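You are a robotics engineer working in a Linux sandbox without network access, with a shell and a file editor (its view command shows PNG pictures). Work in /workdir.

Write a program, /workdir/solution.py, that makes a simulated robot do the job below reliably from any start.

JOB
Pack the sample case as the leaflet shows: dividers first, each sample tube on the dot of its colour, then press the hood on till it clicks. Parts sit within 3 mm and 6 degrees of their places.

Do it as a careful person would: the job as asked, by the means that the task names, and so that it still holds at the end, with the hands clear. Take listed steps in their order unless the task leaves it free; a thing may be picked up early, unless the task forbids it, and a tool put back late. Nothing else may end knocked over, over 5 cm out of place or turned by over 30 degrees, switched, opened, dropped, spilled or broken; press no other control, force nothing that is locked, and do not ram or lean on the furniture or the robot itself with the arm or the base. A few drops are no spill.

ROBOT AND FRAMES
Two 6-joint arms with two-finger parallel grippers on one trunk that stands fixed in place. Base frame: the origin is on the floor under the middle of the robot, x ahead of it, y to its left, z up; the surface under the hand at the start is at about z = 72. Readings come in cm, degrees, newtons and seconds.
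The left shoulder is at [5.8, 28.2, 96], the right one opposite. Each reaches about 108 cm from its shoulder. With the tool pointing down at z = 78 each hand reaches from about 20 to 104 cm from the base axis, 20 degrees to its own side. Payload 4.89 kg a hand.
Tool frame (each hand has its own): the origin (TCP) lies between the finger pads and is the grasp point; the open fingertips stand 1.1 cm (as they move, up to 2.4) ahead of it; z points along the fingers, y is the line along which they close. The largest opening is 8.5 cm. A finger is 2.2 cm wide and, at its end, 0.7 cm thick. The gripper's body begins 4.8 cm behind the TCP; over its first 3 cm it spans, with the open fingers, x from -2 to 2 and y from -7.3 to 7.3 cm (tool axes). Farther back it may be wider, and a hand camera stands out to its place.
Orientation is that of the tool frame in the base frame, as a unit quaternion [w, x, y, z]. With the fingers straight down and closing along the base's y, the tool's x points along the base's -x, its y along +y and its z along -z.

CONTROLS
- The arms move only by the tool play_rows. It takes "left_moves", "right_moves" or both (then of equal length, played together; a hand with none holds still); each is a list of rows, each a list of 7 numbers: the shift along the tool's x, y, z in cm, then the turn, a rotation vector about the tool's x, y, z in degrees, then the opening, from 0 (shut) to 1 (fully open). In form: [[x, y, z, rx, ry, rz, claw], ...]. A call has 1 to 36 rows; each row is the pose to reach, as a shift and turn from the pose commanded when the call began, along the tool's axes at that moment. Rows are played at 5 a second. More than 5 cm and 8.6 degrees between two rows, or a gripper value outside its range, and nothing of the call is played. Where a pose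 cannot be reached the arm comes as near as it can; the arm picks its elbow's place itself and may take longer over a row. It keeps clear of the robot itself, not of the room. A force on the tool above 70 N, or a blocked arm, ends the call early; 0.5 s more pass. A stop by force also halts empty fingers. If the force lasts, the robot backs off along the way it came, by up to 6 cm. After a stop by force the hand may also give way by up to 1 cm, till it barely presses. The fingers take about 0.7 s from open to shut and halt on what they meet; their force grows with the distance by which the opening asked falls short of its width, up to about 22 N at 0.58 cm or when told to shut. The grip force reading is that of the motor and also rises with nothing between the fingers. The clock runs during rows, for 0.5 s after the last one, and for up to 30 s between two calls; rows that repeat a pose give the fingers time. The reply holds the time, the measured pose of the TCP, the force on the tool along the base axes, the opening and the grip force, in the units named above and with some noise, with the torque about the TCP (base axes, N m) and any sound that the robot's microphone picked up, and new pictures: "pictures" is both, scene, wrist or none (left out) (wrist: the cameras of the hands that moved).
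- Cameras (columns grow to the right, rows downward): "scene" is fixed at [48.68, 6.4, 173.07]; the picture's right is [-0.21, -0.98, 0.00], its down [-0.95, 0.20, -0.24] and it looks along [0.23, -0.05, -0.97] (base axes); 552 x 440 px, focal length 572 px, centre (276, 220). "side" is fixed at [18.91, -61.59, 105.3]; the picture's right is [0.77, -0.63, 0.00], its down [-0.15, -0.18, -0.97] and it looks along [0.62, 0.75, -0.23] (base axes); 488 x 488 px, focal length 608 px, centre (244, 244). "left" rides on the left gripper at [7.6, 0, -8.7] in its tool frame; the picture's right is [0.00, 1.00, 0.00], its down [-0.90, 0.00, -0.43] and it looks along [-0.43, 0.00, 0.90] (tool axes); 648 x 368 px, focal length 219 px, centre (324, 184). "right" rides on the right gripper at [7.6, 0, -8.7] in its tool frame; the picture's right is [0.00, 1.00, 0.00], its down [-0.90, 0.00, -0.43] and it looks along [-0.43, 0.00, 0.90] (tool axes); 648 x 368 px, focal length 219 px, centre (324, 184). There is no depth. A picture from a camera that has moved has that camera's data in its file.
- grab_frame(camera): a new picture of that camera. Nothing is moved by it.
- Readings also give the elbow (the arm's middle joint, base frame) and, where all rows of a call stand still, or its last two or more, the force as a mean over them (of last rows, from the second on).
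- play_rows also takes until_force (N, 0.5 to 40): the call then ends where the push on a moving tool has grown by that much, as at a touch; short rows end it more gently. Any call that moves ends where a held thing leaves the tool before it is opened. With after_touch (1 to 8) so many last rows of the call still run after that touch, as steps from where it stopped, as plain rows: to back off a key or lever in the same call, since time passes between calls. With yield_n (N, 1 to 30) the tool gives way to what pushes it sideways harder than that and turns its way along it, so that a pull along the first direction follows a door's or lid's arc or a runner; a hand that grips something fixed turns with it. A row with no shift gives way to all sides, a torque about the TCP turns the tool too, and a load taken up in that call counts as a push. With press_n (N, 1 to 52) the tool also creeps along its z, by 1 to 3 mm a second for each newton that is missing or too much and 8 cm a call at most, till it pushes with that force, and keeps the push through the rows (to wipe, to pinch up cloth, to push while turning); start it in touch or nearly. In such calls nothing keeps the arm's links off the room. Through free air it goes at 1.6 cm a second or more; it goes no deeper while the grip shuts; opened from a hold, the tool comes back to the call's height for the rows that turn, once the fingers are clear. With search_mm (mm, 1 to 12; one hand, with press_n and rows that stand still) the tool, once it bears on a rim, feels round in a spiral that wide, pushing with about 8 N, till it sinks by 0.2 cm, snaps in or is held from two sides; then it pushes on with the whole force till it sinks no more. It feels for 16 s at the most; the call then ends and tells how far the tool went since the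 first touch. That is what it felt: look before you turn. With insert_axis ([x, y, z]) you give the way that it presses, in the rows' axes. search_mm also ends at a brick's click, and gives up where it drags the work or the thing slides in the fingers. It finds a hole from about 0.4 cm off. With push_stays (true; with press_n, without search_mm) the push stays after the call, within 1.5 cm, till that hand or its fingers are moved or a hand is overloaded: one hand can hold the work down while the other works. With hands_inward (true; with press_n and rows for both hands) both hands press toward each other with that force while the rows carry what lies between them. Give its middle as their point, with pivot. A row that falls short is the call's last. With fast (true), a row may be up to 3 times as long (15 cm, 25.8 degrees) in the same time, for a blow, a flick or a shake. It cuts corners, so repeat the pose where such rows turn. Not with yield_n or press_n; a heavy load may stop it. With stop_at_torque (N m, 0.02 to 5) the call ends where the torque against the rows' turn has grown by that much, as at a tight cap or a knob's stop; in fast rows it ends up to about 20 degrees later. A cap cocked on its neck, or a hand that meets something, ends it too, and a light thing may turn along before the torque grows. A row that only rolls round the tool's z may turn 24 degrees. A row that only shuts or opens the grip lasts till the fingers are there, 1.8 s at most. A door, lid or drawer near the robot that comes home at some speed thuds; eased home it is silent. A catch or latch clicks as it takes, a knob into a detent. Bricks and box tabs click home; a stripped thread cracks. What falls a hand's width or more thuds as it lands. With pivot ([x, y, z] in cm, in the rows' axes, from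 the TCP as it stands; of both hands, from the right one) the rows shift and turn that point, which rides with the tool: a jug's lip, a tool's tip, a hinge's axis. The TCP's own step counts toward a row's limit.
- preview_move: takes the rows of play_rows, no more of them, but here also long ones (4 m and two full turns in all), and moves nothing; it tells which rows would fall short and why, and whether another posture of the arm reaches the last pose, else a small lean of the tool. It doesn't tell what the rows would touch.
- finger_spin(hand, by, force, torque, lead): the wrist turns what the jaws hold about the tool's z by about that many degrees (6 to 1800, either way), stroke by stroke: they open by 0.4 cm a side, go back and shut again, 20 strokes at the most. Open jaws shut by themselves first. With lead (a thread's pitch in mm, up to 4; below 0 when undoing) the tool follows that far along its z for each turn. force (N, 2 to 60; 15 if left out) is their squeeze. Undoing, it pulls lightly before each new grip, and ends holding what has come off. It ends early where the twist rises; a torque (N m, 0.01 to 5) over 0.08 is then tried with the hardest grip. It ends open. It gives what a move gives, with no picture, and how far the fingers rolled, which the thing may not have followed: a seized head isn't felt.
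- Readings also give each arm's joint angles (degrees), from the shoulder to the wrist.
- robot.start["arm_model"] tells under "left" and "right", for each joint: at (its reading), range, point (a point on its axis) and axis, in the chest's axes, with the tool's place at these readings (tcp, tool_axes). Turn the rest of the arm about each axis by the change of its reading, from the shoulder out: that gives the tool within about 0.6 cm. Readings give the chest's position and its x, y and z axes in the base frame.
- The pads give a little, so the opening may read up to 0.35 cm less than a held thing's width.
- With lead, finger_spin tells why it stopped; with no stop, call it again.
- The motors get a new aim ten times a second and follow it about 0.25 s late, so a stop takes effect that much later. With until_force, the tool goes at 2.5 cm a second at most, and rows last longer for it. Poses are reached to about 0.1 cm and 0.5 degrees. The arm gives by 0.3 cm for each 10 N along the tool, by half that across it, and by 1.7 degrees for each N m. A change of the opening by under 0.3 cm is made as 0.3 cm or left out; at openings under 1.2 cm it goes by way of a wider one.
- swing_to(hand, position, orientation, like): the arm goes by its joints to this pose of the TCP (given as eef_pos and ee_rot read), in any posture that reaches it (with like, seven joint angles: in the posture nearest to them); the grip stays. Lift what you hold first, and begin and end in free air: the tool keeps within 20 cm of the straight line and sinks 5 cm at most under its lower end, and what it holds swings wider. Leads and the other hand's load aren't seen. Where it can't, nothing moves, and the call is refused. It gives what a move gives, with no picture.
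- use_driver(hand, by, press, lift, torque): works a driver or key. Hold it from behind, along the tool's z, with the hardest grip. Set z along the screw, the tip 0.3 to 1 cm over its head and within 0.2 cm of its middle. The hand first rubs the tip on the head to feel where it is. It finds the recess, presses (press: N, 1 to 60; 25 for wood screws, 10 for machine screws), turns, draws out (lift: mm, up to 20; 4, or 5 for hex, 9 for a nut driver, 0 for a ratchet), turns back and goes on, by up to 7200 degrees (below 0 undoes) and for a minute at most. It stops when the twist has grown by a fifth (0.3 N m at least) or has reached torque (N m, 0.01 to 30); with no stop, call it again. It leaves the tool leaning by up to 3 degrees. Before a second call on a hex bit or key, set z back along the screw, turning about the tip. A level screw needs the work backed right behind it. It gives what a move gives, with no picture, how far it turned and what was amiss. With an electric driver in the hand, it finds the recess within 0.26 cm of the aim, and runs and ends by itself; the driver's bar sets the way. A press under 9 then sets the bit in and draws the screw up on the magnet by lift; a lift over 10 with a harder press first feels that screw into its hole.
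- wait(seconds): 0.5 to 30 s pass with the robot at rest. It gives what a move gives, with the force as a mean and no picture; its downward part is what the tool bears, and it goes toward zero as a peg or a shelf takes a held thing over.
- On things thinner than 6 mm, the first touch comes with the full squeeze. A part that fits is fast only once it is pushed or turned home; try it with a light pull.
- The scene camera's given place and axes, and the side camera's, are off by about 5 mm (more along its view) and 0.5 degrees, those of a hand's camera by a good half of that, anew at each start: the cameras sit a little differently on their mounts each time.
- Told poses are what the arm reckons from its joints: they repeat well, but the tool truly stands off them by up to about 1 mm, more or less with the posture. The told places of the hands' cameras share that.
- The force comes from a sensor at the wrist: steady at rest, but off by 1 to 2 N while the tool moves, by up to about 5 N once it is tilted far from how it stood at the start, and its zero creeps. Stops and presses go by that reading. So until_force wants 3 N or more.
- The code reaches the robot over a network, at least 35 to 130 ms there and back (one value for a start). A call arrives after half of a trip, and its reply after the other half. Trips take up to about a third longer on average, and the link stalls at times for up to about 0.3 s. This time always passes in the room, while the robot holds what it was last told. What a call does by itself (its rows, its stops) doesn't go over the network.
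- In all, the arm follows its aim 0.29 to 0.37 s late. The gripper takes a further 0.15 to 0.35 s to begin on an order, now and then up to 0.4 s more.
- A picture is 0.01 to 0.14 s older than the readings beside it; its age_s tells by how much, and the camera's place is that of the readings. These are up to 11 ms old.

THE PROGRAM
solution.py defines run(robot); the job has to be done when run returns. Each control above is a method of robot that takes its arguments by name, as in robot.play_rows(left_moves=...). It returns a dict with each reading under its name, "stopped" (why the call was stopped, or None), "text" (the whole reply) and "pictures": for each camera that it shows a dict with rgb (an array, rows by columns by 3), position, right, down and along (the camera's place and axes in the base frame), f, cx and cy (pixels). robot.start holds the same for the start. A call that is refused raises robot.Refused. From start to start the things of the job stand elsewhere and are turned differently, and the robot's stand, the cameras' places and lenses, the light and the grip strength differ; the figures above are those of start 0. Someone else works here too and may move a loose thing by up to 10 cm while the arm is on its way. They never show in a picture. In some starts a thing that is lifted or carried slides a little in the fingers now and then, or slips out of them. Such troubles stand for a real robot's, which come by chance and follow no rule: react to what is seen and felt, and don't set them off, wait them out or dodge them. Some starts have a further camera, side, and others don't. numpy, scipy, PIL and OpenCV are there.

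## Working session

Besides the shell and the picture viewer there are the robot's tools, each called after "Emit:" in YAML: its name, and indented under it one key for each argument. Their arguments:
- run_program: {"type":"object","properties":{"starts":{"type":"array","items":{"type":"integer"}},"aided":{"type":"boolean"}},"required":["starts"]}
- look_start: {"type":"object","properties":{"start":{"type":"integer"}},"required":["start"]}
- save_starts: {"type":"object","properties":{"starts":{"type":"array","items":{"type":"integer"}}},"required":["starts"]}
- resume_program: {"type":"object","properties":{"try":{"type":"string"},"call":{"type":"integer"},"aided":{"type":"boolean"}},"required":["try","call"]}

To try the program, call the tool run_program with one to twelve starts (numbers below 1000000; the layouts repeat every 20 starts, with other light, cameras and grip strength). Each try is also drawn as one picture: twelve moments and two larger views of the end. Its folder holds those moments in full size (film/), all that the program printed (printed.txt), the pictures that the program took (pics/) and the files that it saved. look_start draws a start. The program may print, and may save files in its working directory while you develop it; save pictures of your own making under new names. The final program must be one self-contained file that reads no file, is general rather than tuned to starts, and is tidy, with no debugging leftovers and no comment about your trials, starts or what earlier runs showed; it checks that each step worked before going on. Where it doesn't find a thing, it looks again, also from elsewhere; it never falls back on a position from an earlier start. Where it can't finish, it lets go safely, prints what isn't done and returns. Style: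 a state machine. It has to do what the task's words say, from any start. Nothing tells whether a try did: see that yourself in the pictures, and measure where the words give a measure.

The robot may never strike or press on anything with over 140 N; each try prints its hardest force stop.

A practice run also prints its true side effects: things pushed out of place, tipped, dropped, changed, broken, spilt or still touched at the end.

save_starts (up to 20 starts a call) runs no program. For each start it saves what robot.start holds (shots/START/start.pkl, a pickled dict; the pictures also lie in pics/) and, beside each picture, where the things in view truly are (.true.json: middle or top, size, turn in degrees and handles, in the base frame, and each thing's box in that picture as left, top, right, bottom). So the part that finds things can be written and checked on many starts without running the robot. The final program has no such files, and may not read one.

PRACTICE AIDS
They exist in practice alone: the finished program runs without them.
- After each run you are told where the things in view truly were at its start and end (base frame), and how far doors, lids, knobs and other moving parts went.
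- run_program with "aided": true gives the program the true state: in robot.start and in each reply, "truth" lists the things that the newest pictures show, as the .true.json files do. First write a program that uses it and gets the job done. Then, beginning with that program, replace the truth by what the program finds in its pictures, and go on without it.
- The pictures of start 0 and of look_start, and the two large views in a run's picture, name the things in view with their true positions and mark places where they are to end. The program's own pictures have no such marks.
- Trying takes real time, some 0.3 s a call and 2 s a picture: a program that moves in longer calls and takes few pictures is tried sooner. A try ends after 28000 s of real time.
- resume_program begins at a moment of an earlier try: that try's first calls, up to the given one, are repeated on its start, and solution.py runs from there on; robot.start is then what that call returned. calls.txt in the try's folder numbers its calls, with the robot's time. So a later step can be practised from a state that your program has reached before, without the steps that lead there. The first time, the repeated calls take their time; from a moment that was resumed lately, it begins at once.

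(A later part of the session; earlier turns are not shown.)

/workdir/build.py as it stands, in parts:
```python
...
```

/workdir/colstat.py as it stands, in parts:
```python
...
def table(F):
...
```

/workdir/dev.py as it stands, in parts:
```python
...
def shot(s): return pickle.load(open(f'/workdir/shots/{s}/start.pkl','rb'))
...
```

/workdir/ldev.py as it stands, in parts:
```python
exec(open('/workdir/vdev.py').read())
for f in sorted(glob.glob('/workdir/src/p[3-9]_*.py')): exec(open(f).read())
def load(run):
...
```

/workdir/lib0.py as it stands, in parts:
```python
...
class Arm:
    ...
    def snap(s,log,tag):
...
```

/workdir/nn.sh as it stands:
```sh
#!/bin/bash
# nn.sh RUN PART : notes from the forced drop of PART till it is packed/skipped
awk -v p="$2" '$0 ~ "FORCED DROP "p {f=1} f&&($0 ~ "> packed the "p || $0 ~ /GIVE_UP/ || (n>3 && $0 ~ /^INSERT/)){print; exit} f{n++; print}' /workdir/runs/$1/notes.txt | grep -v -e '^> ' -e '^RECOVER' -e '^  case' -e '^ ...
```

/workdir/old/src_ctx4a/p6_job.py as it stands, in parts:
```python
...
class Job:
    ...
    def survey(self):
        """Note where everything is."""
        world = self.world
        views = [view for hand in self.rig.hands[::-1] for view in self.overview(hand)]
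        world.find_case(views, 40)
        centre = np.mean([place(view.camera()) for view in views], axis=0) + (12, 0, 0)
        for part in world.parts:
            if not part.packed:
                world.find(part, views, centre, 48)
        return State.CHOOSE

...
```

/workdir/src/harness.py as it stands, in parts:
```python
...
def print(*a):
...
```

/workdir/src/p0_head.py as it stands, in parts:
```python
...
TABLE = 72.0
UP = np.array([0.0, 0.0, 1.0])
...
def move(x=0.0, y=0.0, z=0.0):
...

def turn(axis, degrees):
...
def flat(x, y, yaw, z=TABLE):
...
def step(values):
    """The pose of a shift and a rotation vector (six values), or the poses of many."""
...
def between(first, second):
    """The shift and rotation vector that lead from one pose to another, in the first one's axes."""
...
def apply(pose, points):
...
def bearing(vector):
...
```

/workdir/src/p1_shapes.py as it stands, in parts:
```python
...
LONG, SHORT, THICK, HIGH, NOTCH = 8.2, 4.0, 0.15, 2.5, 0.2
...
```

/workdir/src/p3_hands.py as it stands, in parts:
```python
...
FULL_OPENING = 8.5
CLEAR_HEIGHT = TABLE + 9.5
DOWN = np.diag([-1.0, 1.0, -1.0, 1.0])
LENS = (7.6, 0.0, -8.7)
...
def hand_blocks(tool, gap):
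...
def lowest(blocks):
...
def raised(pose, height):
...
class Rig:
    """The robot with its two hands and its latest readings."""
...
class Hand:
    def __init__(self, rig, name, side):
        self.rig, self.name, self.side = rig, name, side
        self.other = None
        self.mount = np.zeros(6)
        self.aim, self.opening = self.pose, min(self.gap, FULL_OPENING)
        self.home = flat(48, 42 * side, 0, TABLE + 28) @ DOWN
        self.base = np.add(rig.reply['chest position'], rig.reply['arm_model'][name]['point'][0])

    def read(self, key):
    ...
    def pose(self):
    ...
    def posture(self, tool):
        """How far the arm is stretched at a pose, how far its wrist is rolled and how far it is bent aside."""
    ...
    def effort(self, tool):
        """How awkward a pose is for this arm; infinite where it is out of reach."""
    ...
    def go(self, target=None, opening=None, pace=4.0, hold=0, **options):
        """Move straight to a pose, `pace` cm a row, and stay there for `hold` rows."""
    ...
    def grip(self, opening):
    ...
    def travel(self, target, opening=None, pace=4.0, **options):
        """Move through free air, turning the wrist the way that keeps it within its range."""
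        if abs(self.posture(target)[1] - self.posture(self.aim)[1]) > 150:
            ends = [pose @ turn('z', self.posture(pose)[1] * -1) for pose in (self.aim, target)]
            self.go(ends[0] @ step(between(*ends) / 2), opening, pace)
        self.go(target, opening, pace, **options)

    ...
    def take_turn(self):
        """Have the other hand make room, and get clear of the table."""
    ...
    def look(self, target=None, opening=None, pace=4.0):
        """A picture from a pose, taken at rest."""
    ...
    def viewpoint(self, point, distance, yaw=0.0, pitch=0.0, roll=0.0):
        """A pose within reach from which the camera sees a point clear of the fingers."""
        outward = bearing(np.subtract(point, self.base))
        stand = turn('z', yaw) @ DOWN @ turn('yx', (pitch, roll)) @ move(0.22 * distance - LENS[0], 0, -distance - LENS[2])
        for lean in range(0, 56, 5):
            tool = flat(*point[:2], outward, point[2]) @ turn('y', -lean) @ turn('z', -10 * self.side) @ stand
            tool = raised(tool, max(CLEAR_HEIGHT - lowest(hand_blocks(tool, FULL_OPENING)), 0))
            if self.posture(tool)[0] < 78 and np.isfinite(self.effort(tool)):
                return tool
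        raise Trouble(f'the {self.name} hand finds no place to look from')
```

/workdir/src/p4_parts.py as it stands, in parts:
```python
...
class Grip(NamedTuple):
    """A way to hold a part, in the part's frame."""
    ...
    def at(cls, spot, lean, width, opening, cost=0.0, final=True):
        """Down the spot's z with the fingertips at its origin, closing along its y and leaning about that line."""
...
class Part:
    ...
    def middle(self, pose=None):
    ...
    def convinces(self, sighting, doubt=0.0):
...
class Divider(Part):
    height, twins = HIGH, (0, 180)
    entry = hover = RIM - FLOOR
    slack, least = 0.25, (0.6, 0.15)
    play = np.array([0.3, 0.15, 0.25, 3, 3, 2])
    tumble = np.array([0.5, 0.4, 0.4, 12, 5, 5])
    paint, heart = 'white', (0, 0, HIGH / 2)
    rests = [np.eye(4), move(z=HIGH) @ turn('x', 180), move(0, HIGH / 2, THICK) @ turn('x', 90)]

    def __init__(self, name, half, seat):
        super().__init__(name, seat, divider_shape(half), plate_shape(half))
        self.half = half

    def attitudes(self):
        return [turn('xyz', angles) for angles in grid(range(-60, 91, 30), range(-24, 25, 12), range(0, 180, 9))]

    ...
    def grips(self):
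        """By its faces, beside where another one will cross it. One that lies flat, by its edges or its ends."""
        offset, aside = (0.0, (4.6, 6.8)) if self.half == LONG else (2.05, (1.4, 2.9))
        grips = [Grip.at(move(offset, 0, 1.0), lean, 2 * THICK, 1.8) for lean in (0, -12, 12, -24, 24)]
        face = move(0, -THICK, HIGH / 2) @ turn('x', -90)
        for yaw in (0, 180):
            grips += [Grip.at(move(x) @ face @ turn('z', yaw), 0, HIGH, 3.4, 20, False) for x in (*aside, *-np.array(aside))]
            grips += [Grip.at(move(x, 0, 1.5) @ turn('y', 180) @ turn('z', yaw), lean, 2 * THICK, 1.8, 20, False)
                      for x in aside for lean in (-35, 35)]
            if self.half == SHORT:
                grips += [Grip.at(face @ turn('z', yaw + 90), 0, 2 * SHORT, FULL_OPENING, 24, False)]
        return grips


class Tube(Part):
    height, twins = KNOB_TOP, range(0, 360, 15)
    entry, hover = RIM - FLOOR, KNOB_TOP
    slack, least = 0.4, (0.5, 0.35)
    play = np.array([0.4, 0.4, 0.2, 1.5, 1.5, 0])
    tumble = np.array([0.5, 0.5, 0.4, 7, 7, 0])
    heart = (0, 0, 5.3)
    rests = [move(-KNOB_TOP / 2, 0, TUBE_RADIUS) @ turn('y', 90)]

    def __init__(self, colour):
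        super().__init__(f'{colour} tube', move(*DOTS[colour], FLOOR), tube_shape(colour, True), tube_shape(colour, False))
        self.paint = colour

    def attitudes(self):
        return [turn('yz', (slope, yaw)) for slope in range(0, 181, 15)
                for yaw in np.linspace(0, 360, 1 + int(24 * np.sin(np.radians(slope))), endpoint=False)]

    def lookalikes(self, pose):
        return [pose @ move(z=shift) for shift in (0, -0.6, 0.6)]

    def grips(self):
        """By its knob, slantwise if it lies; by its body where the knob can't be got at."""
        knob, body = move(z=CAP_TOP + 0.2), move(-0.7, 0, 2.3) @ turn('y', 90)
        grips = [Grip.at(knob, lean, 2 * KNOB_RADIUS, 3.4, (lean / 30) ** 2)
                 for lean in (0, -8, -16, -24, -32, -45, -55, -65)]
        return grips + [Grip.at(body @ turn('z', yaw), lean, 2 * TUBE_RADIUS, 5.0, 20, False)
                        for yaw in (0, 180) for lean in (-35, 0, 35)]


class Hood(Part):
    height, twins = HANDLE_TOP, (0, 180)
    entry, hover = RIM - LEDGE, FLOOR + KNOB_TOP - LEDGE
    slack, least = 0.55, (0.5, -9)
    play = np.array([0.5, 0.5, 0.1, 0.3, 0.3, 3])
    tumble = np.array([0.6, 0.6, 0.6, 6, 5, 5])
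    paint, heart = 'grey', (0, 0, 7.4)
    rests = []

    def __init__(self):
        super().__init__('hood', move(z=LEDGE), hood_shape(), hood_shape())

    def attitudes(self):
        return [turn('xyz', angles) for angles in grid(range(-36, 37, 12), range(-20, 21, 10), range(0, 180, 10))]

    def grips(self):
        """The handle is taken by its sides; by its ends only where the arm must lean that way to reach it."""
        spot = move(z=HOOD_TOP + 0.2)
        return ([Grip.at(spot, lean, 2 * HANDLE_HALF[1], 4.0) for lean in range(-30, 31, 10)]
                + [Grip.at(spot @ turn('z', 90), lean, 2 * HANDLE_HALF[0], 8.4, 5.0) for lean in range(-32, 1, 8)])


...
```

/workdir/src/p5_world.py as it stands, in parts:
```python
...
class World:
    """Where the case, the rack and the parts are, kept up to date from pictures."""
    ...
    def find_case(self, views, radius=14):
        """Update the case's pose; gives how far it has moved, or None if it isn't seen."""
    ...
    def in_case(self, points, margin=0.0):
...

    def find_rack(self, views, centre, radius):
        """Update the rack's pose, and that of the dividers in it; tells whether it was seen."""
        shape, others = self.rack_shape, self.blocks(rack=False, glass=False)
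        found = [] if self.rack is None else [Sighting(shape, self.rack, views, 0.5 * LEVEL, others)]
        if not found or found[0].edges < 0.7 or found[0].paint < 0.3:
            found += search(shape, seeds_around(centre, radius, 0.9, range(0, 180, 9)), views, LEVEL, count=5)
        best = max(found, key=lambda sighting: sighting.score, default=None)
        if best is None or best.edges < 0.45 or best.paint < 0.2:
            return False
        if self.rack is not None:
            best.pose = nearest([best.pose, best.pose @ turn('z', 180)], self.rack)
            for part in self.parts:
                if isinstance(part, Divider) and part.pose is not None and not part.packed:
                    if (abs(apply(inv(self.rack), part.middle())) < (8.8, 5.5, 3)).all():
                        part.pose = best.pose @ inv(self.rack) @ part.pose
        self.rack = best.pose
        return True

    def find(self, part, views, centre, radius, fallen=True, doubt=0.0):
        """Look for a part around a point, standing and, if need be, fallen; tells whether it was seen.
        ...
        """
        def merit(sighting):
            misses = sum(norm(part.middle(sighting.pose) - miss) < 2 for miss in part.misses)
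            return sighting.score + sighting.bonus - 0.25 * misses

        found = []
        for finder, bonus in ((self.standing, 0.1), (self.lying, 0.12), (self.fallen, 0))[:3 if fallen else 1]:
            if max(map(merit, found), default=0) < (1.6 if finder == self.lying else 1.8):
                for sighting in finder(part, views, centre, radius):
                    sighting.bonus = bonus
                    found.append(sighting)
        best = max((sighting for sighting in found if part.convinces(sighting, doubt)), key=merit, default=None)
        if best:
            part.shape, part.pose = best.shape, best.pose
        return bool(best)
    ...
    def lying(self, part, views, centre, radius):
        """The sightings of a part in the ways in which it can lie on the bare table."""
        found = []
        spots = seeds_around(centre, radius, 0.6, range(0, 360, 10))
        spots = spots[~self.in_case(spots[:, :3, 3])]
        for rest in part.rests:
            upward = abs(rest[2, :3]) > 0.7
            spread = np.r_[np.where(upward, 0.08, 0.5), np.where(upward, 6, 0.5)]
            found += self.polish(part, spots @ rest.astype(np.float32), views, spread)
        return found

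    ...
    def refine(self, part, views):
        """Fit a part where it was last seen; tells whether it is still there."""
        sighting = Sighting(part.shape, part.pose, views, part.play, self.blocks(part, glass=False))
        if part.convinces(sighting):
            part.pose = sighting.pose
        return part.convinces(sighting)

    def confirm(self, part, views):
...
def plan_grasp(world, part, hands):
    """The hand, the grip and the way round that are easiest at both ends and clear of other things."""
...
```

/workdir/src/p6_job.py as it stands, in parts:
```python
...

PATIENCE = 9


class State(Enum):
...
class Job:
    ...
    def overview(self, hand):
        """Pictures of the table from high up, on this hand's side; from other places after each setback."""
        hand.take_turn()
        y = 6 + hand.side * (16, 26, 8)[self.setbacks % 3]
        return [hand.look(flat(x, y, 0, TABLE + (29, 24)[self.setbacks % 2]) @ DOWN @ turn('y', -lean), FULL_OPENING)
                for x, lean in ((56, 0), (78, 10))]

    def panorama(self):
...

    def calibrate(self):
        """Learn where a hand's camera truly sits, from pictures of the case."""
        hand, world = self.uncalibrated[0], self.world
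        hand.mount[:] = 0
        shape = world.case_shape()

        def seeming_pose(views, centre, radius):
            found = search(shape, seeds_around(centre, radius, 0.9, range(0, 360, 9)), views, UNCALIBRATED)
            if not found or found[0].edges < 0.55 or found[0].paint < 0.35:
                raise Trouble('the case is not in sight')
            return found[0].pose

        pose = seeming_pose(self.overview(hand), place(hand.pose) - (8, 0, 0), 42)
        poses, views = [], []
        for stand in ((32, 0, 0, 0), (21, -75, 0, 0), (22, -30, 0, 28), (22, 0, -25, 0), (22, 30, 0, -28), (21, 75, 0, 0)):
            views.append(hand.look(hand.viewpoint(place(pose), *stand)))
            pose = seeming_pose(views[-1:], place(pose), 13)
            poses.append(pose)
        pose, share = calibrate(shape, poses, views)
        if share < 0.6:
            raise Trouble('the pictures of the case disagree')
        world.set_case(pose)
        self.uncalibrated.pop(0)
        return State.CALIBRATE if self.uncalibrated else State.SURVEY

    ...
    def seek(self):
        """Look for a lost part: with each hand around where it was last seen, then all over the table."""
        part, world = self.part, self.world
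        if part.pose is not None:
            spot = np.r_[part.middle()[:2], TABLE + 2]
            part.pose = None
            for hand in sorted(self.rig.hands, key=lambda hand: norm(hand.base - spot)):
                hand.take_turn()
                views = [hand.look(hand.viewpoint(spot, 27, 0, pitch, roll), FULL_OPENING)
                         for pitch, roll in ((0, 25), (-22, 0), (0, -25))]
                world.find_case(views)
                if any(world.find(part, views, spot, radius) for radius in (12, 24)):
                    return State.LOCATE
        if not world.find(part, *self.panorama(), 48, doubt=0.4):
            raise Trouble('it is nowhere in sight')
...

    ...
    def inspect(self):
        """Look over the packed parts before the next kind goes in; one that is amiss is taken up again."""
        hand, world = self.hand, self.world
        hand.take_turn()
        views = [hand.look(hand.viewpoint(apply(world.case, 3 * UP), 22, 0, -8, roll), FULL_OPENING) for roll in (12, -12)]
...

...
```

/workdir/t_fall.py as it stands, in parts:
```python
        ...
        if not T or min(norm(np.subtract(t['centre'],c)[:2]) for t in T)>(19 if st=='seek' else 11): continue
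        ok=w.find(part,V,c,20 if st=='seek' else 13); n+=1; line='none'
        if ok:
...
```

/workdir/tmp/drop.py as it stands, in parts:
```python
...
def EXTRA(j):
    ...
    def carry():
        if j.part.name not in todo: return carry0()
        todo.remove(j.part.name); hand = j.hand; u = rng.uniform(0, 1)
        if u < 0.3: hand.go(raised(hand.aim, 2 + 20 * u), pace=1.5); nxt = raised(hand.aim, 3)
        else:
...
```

```bash
cd /workdir && python - <<'E'
exec(open('t_fall.py').read().split("if __name__")[0])
S=pickle.load(open('runs/017_start111/snap.pkl','rb'))
def world(s):
    w=World(); w.case,w.rack=s['case'],s['rack']; P=s['parts']; w.parts[:]=[p for p in w.parts if p.name in P]
    for p in w.parts: p.pose,p.packed,p.inspected,lo=P[p.name]; p.shape=p.loose if lo else p.standing
    return w
class R: start=shot(11)
rig=Rig(R); w=world(S[320]); part=[p for p in w.parts if 'purple' in p.name][0]
p=plan_grasp(w,part,rig.hands); h=p.hand; yaw=-h.posture(p.pose@p.grip.pose)[1]; print(h.name,yaw)
for roll in (16,-16):
    T=h.viewpoint(part.middle(),21,yaw,-8,roll); print(h.posture(T),T[:3])
print(h.posture(S[322]['aims'][0]), h.posture(S[320]['aims'][0]))
E
```

```text
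left -136.4005960794885
(np.float64(65.21352518495586), np.float64(148.79603045653897), np.float64(9.918435084284733)) [[ 0.98 -0.2  -0.08 50.72]
 [-0.17 -0.94  0.3  -8.58]
 [-0.13 -0.28 -0.95 85.91]]Traceback (most recent call last):
  File "<stdin>", line 11, in <module>
  File "<string>", line 177, in viewpoint
Trouble: the left hand finds no place to look from
```

```bash
cd /workdir && python - <<'E'
import re,glob
lo={}
for f in glob.glob('runs/01[46]*/notes.txt'):
    st=''
    for l in open(f):
        if re.match('[A-Z]',l): st=l.split()[0]
        m=re.match(r'  (find|refine) (.*?) \[.*?\] True (.*?) err',l)
        if m and 'LOOSE' not in l and st in('LOCATE','PICK','CHECK','INSPECT'):
            v=[tuple(map(float,re.match(r'(\d?\.\d\d)\+(-?\d?\.\d\d)',x).groups())) for x in m[3].split()]
            k=m[2].split()[-1]
            if k!='divider' or m[1]=='refine': lo.setdefault((k,st),[]).append(max(v,key=sum))
for k,v in sorted(lo.items()): print(k,len(v),sorted(v)[:3],min(x[1] for x in v))
E
python - <<'E'
def sub(f,a,b,n=1):
    s=open('/workdir/src/'+f).read(); assert s.count(a)>=1,(f,a); open('/workdir/src/'+f,'w').write(s.replace(a,b) if n==0 else s.replace(a,b,n))
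sub('p3_hands.py',"flat(48, 42 * side, 0, TABLE + 28)","flat(44, 50 * side, 0, TABLE + 28)")
sub('p3_hands.py','''        if abs(self.posture(target)[1] - self.posture(self.aim)[1]) > 150:
            ends = [pose @ turn('z', self.posture(pose)[1] * -1) for pose in (self.aim, target)]
            self.go(ends[0] @ step(between(*ends) / 2), opening, pace)
''','''        first, last = self.posture(self.aim)[1], self.posture(target)[1]
        if abs(last - first) > 90:
            start, end = self.aim @ turn('z', -first), target @ turn('z', -last)
            self.go(start @ step(between(start, end) / 2) @ turn('z', (first + last) / 2), opening, pace)
''')
sub('p3_hands.py','''        outward = bearing(np.subtract(point, self.base))
        stand = turn('z', yaw) @ DOWN @ turn('yx', (pitch, roll)) @ move(0.22 * distance - LENS[0], 0, -distance - LENS[2])
        for lean in range(0, 56, 5):
            tool = flat(*point[:2], outward, point[2]) @ turn('y', -lean) @ turn('z', -10 * self.side) @ stand
            tool = raised(tool, max(CLEAR_HEIGHT - lowest(hand_blocks(tool, FULL_OPENING)), 0))
            if self.posture(tool)[0] < 78 and np.isfinite(self.effort(tool)):
                return tool
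''','''        outward = flat(*point[:2], bearing(np.subtract(point, self.base)), point[2])
        stand = DOWN @ turn('yx', (pitch, roll)) @ move(0.22 * distance - LENS[0], 0, -distance - LENS[2])
        for leans, share in itertools.product((range(0, 26, 5), range(30, 56, 5), (-10, -20, -30)), (1, 0.6, 0.3, 0)):
            for lean in leans:
                tool = outward @ turn('y', -lean) @ turn('z', share * yaw - 10 * self.side) @ stand
                tool = raised(tool, max(CLEAR_HEIGHT - lowest(hand_blocks(tool, FULL_OPENING)), 0))
                stretch, twist, _ = self.posture(tool)
                if stretch < 78 and abs(twist) < 140 and self.side * tool[1, 3] > -32 and self.effort(tool) < np.inf:
                    return tool
''')
sub('p5_world.py','''        def merit(sighting):
            misses = sum(norm(part.middle(sighting.pose) - miss) < 2 for miss in part.misses)
            return sighting.score + sighting.bonus - 0.25 * misses

        found = []
        for finder, bonus in ((self.standing, 0.1), (self.lying, 0.12), (self.fallen, 0))[:3 if fallen else 1]:
            if max(map(merit, found), default=0) < (1.6 if finder == self.lying else 1.8):
                for sighting in finder(part, views, centre, radius):
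                    sighting.bonus = bonus
                    found.append(sighting)
        best = max((sighting for sighting in found if part.convinces(sighting, doubt)), key=merit, default=None)
        if best:
''','''        best, most = None, -np.inf
        finders = [(self.standing, 0.1, 1.5), (self.lying, 0.12, 1.9), (self.fallen, 0.0, 0.0)]
        for finder, bonus, enough in finders if fallen else finders[:1]:
            for sighting in finder(part, views, centre, radius):
                misses = sum(norm(part.middle(sighting.pose) - miss) < 2 for miss in part.misses)
                merit = sighting.score + 0.6 * (sighting.edges - 0.8) + bonus - 0.25 * misses
                if merit > most and part.convinces(sighting, doubt):
                    best, most = sighting, merit
            if most > enough:
                break
        if best:
''')
sub('p5_world.py','''        spots = spots[~self.in_case(spots[:, :3, 3])]
''','''        spots = spots[~(self.in_case(spots[:, :3, 3]) | self.in_rack(spots[:, :3, 3]))]
''')
sub('p5_world.py','''    def find_rack(self''','''    def in_rack(self, points):
        return self.rack is not None and (abs(apply(inv(self.rack), points)) < (8.8, 5.5, 3)).all(-1)

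    def find_rack(self''')
sub('p5_world.py','''                if isinstance(part, Divider) and part.pose is not None and not part.packed:
                    if (abs(apply(inv(self.rack), part.middle())) < (8.8, 5.5, 3)).all():
                        part.pose = best.pose @ inv(self.rack) @ part.pose
''','''                if isinstance(part, Divider) and part.pose is not None and self.in_rack(part.middle()):
                    part.pose = best.pose @ inv(self.rack) @ part.pose
''')
sub('p5_world.py','''        if part.convinces(sighting):
            part.pose = sighting.pose
        return part.convinces(sighting)
''','''        there = part.convinces(sighting, 0.3)
        if there:
            part.pose = sighting.pose
        return there
''')
sub('p4_parts.py',"slack, least = 0.4, (0.5, 0.35)","slack, least = 0.4, (0.6, 0.3)")
sub('p4_parts.py',"slack, least = 0.25, (0.6, 0.15)","slack, least = 0.25, (0.67, 0.2)")
sub('p4_parts.py',"least = 0.55, (0.5, -9)","least = 0.55, (0.58, -9)")
sub('p4_parts.py','''            grips += [Grip.at(move(x) @ face @ turn('z', yaw), 0, HIGH, 3.4, 20, False) for x in (*aside, *-np.array(aside))]
''','''            grips += [Grip.at(move(s * x) @ face @ turn('z', yaw), 0, HIGH, opening, cost, False)
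                      for x in aside for s in (-1, 1) for opening, cost in ((3.4, 20), (3.0, 21.5))]
''')
sub('p6_job.py','''        """Look for a lost part: with each hand around where it was last seen, then all over the table."""
        part, world = self.part, self.world
        if part.pose is not None:
            spot = np.r_[part.middle()[:2], TABLE + 2]
            part.pose = None
            for hand in sorted(self.rig.hands, key=lambda hand: norm(hand.base - spot)):
                hand.take_turn()
                views = [hand.look(hand.viewpoint(spot, 27, 0, pitch, roll), FULL_OPENING)
                         for pitch, roll in ((0, 25), (-22, 0), (0, -25))]
                world.find_case(views)
                if any(world.find(part, views, spot, radius) for radius in (12, 24)):
                    return State.LOCATE
        if not''','''        """Look for a lost part: with each hand around where it was last seen, then all over the table."""
        part, world = self.part, self.world
        spot = None if part.pose is None else np.r_[part.middle()[:2], TABLE + 2]
        part.pose = None
        if spot is not None and len(part.misses) % 3 < 2:
            for hand in sorted(self.rig.hands, key=lambda hand: norm(hand.base - spot)):
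                if hand.side * spot[1] > -15:
                    views = self.look_round(hand, spot, 28, 0, ALL_ROUND)
                    world.find_case(views)
                    if world.find(part, views, spot, 24, doubt=0.15):
                        return State.LOCATE
        if not''')
sub('p6_job.py','''    def calibrate(self):''','''    def look_round(self, hand, point, distance, yaw, slants):
        """Pictures of a point from several sides."""
        hand.take_turn()
        return [hand.look(hand.viewpoint(point, distance, yaw, *slant), FULL_OPENING) for slant in slants]

    def calibrate(self):''')
sub('p6_job.py','''PATIENCE = 9
''','''PATIENCE = 10                                  # setbacks with one part, before it is given up
BOTH_SIDES = ((-8, 16), (-8, -16))             # pitch and roll of the hand for each picture
ALL_ROUND = ((-4, 25), (-24, 0), (-4, -25))
''')
sub('p6_job.py','''            hand.take_turn()
            views = [hand.look(hand.viewpoint(expected, 21, yaw, -8, roll), FULL_OPENING) for roll in (16, -16)]
            if not (world.find(part, views, expected, 13, part.shape is part.loose)
                    or world.find(part, views[1:], expected, 13, fallen=False)):
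''','''            views = self.look_round(hand, expected, 21, yaw, ALL_ROUND if part.shape is part.loose else BOTH_SIDES)
            if not world.find(part, views, expected, 13):
''')
sub('p6_job.py','''        hand.take_turn()
        views = [hand.look(hand.viewpoint(apply(world.case, 3 * UP), 22, 0, -8, roll), FULL_OPENING) for roll in (12, -12)]
''','''        views = self.look_round(self.hand, apply(world.case, 3 * UP), 22, 0, ((-8, 12), (-8, -12)))
''')
sub('p6_job.py','''        hand, world = self.hand, self.world
        views = self.look_round(self.hand''','''        world = self.world
        views = self.look_round(self.hand''')
E
sed -i "s/ok=w.find(part,V,c,20 if st=='seek' else 13)/ok=w.find(part,V,c,24 if st=='seek' else 13,doubt=.15*(st=='seek'))/" t_fall.py
(python t_fall.py tube 017 > tmp/o1.txt & python t_fall.py divider 017 014_start106 > tmp/o2.txt; wait); cat tmp/o1.txt tmp/o2.txt
```

```text
('divider', 'CHECK') 56 [(0.9, 0.82), (0.91, 0.8), (0.94, 0.81)] 0.71
('divider', 'INSPECT') 56 [(0.89, 0.83), (0.9, 0.78), (0.9, 0.88)] 0.59
('divider', 'PICK') 58 [(0.9, 0.9), (0.95, 0.76), (0.95, 0.96)] 0.55
('hood', 'LOCATE') 13 [(0.72, 0.79), (0.75, 0.72), (0.75, 0.77)] 0.52
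('hood', 'PICK') 13 [(0.72, 0.27), (0.78, 0.62), (0.8, 0.67)] -0.02
('tube', 'CHECK') 105 [(0.73, 0.89), (0.73, 0.89), (0.74, 0.93)] 0.68
('tube', 'INSPECT') 104 [(0.68, 0.84), (0.71, 0.84), (0.71, 0.88)] 0.56
('tube', 'LOCATE') 110 [(0.7, 0.92), (0.7, 0.96), (0.71, 0.98)] 0.67
('tube', 'PICK') 106 [(0.71, 0.93), (0.71, 0.96), (0.73, 0.93)] 0.76
42 of 42 cpu/find 5.5 weakest [(0.68, 0.94), (0.7, 0.35), (0.7, 0.84), (0.73, 0.42), (0.73, 0.88)] 0.34
111 second short divider seek [49, 50, 51] [ -0.53 -12.07  -2.03] tilt 90/99 0.94+0.84 
112 long divider seek [23, 24, 25] [19.81  5.91  7.47] tilt 24/12 0.67+0.40 
17 of 19 cpu/find 14.5 weakest [(0.83, 0.62), (0.88, 0.59), (0.89, 0.59), (0.91, 0.6), (0.91, 0.95)] 0.59
```

```bash
cd /workdir && python - <<'E'
def sub(f,a,b,n=1):
    s=open('/workdir/src/'+f).read(); assert s.count(a)>=1,(f,a); open('/workdir/src/'+f,'w').write(s.replace(a,b) if n==0 else s.replace(a,b,n))
sub('p4_parts.py',"    paint, heart = 'white', (0, 0, HIGH / 2)\n","    paint, heart, stray = 'white', (0, 0, HIGH / 2), 13\n")
sub('p4_parts.py',"    heart = (0, 0, 5.3)\n","    heart, stray = (0, 0, 5.3), 24\n")
sub('p4_parts.py',"    paint, heart = 'grey', (0, 0, 7.4)\n","    paint, heart, stray = 'grey', (0, 0, 7.4), 20\n")
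sub('p6_job.py',"world.find(part, views, spot, 24, doubt=0.15)","world.find(part, views, spot, part.stray, doubt=0.15)")
E
sed -i "s/24 if st=='seek'/part.stray if st=='seek'/" t_fall.py
python t_fall.py long 017_start112; sed -i "s/^DROP = .*/DROP = ['long divider', 'third short divider', 'red tube', 'blue tube', 'orange tube', 'green tube', 'white tube', 'hood']/; s/u = rng.uniform(0, 1)/u = rng.uniform(0, 0.85)/" tmp/drop.py; python build.py extra tmp/drop.py
```

```text
2 of 2 cpu/find 17.0 weakest [(0.83, 0.61), (0.97, 0.56)] 0.56
1781 lines
```

Emit:
run_program:
  starts: [113,114,116]
  aided: true

```text
start 113: the program ran to its end; ended at 1005 s after 410 calls; force stops 0; side effects: tube blue is still touched; picture: runs/018_start113/film.png
truly, at the start (base frame, cm): sample case middle [69.4, -0.1, 73.5], turned -94.0 degrees; long divider middle [65.9, -16.7, 73.7], turned 9.0 degrees; short divider middle [67.3, -25.6, 73.7], turned 9.0 degrees; short divider middle [66.8, -22.7, 73.7], turned 9.0 degrees; short divider middle [66.3, -19.7, 73.7], turned 9.0 degrees; sample tube middle [69.2, 12.9, 75.3], turned 12.0 degrees; sample tube middle [77.3, 17.1, 75.3], turned 77.0 degrees; sample tube middle [77.1, 23.2, 75.3], turned 159.0 degrees; sample tube middle [54.8, 28.2, 75.3], turned -14.0 degrees; sample tube middle [46.7, 6.4, 75.3], turned -138.0 degrees; sample tube middle [55.9, 10.8, 75.3], turned -125.0 degrees; sample tube middle [71.1, 21.7, 75.3], turned -78.0 degrees; sample tube middle [63.6, 21.4, 75.3], turned 103.0 degrees; case hood middle [82.1, -0.5, 76.1], turned -95.0 degrees; divider rack middle [66.6, -21.2, 72.6], turned 9.0 degrees; thumb nut middle [67.0, 30.7, 72.8], turned 0.0 degrees
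truly, at the end (base frame, cm): sample case middle [69.6, -0.1, 73.5], turned -94.0 degrees; long divider middle [69.6, -0.2, 73.7], turned -94.0 degrees; short divider middle [69.9, 4.1, 73.7], turned -4.0 degrees; short divider middle [69.6, -0.1, 73.7], turned -3.0 degrees; short divider middle [69.4, -4.3, 73.7], turned 176.0 degrees; sample tube middle [72.0, 6.0, 75.8], turned 9.0 degrees; sample tube middle [88.5, 13.6, 73.8], turned 152.0 degrees; sample tube middle [71.6, -2.4, 75.8], turned 144.0 degrees; sample tube middle [51.2, 32.4, 85.2], turned -167.0 degrees; sample tube middle [49.7, 6.3, 75.3], turned -131.0 degrees; sample tube middle [59.6, 7.8, 75.3], turned -118.0 degrees; sample tube middle [71.1, 21.7, 75.3], turned -78.0 degrees; sample tube middle [63.6, 21.4, 75.3], turned 103.0 degrees; case hood middle [82.1, -0.5, 76.1], turned -95.0 degrees; thumb nut middle [67.0, 30.7, 72.8], turned 0.0 degrees; plunger board middle [77.5, 39.3, 72.4], turned -90.0 degrees
carry long divider: forced drop
carry third short divider: forced drop
carry red tube: forced drop
pick red tube: the fingers met something
pick red tube: the fingers met something
pick red tube: the fingers met something
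insert red tube: the left hand did not get there: stopped in row 2 (left hand): the arm was blocked (forearm on something outside); the commanded pose is now the measured one
SKIP red tube
carry blue tube: forced drop
hand_over blue tube: it slipped out of the fingers
insert blue tube: it does not go in
recover blue tube: the left hand did not get there: None
recover blue tube: the left hand did not get there: None
give_up blue tube: the left hand did not get there: None
Not done: blue tube, purple tube, orange tube, green tube, white tube, hood
finish blue tube: the left hand did not get there: None
calls 410 pics 158 cpu 201 t 1005

start 114: the program ran to its end; ended at 1609 s after 519 calls; force stops 0; side effects: coil tipped; plunger tipped; plunger was pushed out of place; picture: runs/018_start114/film.png
truly, at the start (base frame, cm): sample case middle [68.0, 7.7, 73.5], turned -97.0 degrees; long divider middle [70.5, -9.5, 73.7], turned -10.0 degrees; short divider middle [69.0, -18.3, 73.7], turned -10.0 degrees; short divider middle [69.5, -15.4, 73.7], turned -10.0 degrees; short divider middle [70.0, -12.4, 73.7], turned -10.0 degrees; sample tube middle [51.7, 20.0, 75.3], turned -170.0 degrees; sample tube middle [55.3, 38.0, 75.3], turned -132.0 degrees; sample tube middle [78.4, 26.6, 75.3], turned 36.0 degrees; sample tube middle [61.6, 23.9, 75.3], turned 127.0 degrees; sample tube middle [87.0, 39.4, 75.3], turned 101.0 degrees; sample tube middle [78.9, 18.0, 75.3], turned 14.0 degrees; sample tube middle [67.8, 30.6, 75.3], turned 163.0 degrees; sample tube middle [58.1, 13.7, 75.3], turned -13.0 degrees; case hood middle [82.6, 4.2, 76.1], turned -93.0 degrees; divider rack middle [69.7, -13.9, 72.6], turned -10.0 degrees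; thumb nut middle [67.0, 35.7, 72.8], turned 0.0 degrees
truly, at the end (base frame, cm): sample case middle [68.0, 7.7, 73.5], turned -97.0 degrees; long divider middle [68.9, -4.3, 72.1], turned 4.0 degrees; short divider middle [68.5, 11.9, 73.7], turned -6.0 degrees; short divider middle [69.1, -7.4, 72.9], turned -9.0 degrees; short divider middle [68.0, 7.7, 73.7], turned -7.0 degrees; sample tube middle [70.4, 13.8, 75.8], turned -158.0 degrees; sample tube middle [70.4, 9.5, 75.8], turned -156.0 degrees; sample tube middle [69.8, 5.3, 75.8], turned 29.0 degrees; sample tube middle [69.4, 1.2, 75.8], turned -27.0 degrees; sample tube middle [66.7, 14.1, 75.8], turned -126.0 degrees; sample tube middle [87.0, 23.5, 73.8], turned -101.0 degrees; sample tube middle [65.6, 5.8, 75.8], turned -76.0 degrees; sample tube middle [65.2, 1.6, 75.8], turned -19.0 degrees; case hood middle [68.0, 7.7, 77.7], turned -97.0 degrees; duster middle [65.2, -60.9, 73.7], its own corners [[69.1, -51.8, 72.1], [64.3, -59.4, 72.0], [69.0, -62.9, 74.8], [68.3, -58.0, 72.2]], 29% lying open; thumb nut middle [67.0, 35.7, 72.8], turned 0.0 degrees
carry long divider: forced drop
locate long divider: it is not where it was
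locate long divider: it is not where it was
seek long divider: it is nowhere in sight
locate long divider: it is not where it was
SKIP long divider
carry third short divider: forced drop
pick third short divider: the fingers met something
pick third short divider: the fingers met something
pick third short divider: the fingers met something
pick third short divider: the fingers met something
SKIP third short divider
carry red tube: forced drop
carry blue tube: forced drop
carry orange tube: forced drop
pick green tube: it is no longer there
carry green tube: forced drop
pick green tube: it is no longer there
pick green tube: it is no longer there
pick green tube: it is no longer there
SKIP green tube
carry white tube: it slipped out of the fingers
carry hood: forced drop
The case is packed and shut.
calls 519 pics 256 cpu 561 t 1609

start 116: the program ran to its end; ended at 1325 s after 506 calls; force stops 0; side effects: none; picture: runs/018_start116/film.png
truly, at the start (base frame, cm): sample case middle [58.9, 7.5, 73.5], turned 86.0 degrees; long divider middle [48.5, -9.9, 73.7], turned -4.0 degrees; short divider middle [47.9, -18.9, 73.7], turned -4.0 degrees; short divider middle [48.1, -15.9, 73.7], turned -4.0 degrees; short divider middle [48.3, -12.9, 73.7], turned -4.0 degrees; sample tube middle [63.8, 22.9, 75.3], turned 53.0 degrees; sample tube middle [56.6, 25.5, 75.3], turned 24.0 degrees; sample tube middle [74.6, 20.8, 75.3], turned 96.0 degrees; sample tube middle [45.3, 13.0, 75.3], turned 40.0 degrees; sample tube middle [75.6, 27.0, 75.3], turned 72.0 degrees; sample tube middle [78.0, 34.4, 75.3], turned 92.0 degrees; sample tube middle [43.0, 21.2, 75.3], turned -158.0 degrees; sample tube middle [41.9, 36.1, 75.3], turned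 -44.0 degrees; case hood middle [74.0, 3.9, 76.1], turned -81.0 degrees; thumb nut middle [57.0, 35.7, 72.8], turned 0.0 degrees; loose plunger middle [69.6, 38.8, 73.5], turned -90.0 degrees
truly, at the end (base frame, cm): sample case middle [59.0, 7.7, 73.5], turned 85.0 degrees; long divider middle [59.0, 7.7, 73.7], turned -95.0 degrees; short divider middle [58.6, 3.5, 73.7], turned -5.0 degrees; short divider middle [59.3, 11.9, 73.7], turned 175.0 degrees; short divider middle [59.0, 7.7, 73.7], turned -5.0 degrees; sample tube middle [56.4, 1.6, 75.8], turned 33.0 degrees; sample tube middle [56.7, 5.8, 75.8], turned 105.0 degrees; sample tube middle [57.0, 10.0, 75.8], turned 92.0 degrees; sample tube middle [57.3, 14.2, 75.8], turned -158.0 degrees; sample tube middle [60.5, 1.2, 75.8], turned 54.0 degrees; sample tube middle [80.1, 41.1, 73.8], turned 161.0 degrees; sample tube middle [34.7, 22.1, 73.8], turned -101.0 degrees; sample tube middle [61.6, 13.8, 75.8], turned -78.0 degrees; case hood middle [59.0, 7.7, 77.7], turned -95.0 degrees; duster middle [55.2, -60.9, 73.7], its own corners [[59.1, -51.8, 72.1], [54.3, -59.4, 72.0], [59.0, -62.9, 74.8], [58.3, -58.0, 72.2]], 29% lying open; thumb nut middle [57.0, 35.7, 72.8], turned 0.0 degrees
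carry long divider: forced drop
carry third short divider: forced drop
carry red tube: forced drop
carry blue tube: forced drop
carry orange tube: forced drop
locate orange tube: it is not where it was
seek orange tube: it is nowhere in sight
locate orange tube: it is not where it was
seek orange tube: it is nowhere in sight
SKIP orange tube
carry green tube: forced drop
pick green tube: something is in the way
pick green tube: the fingers met something
pick green tube: something is in the way
pick green tube: something is in the way
SKIP green tube
carry white tube: forced drop
carry hood: forced drop
The case is packed and shut.
calls 506 pics 232 cpu 295 t 1325
```

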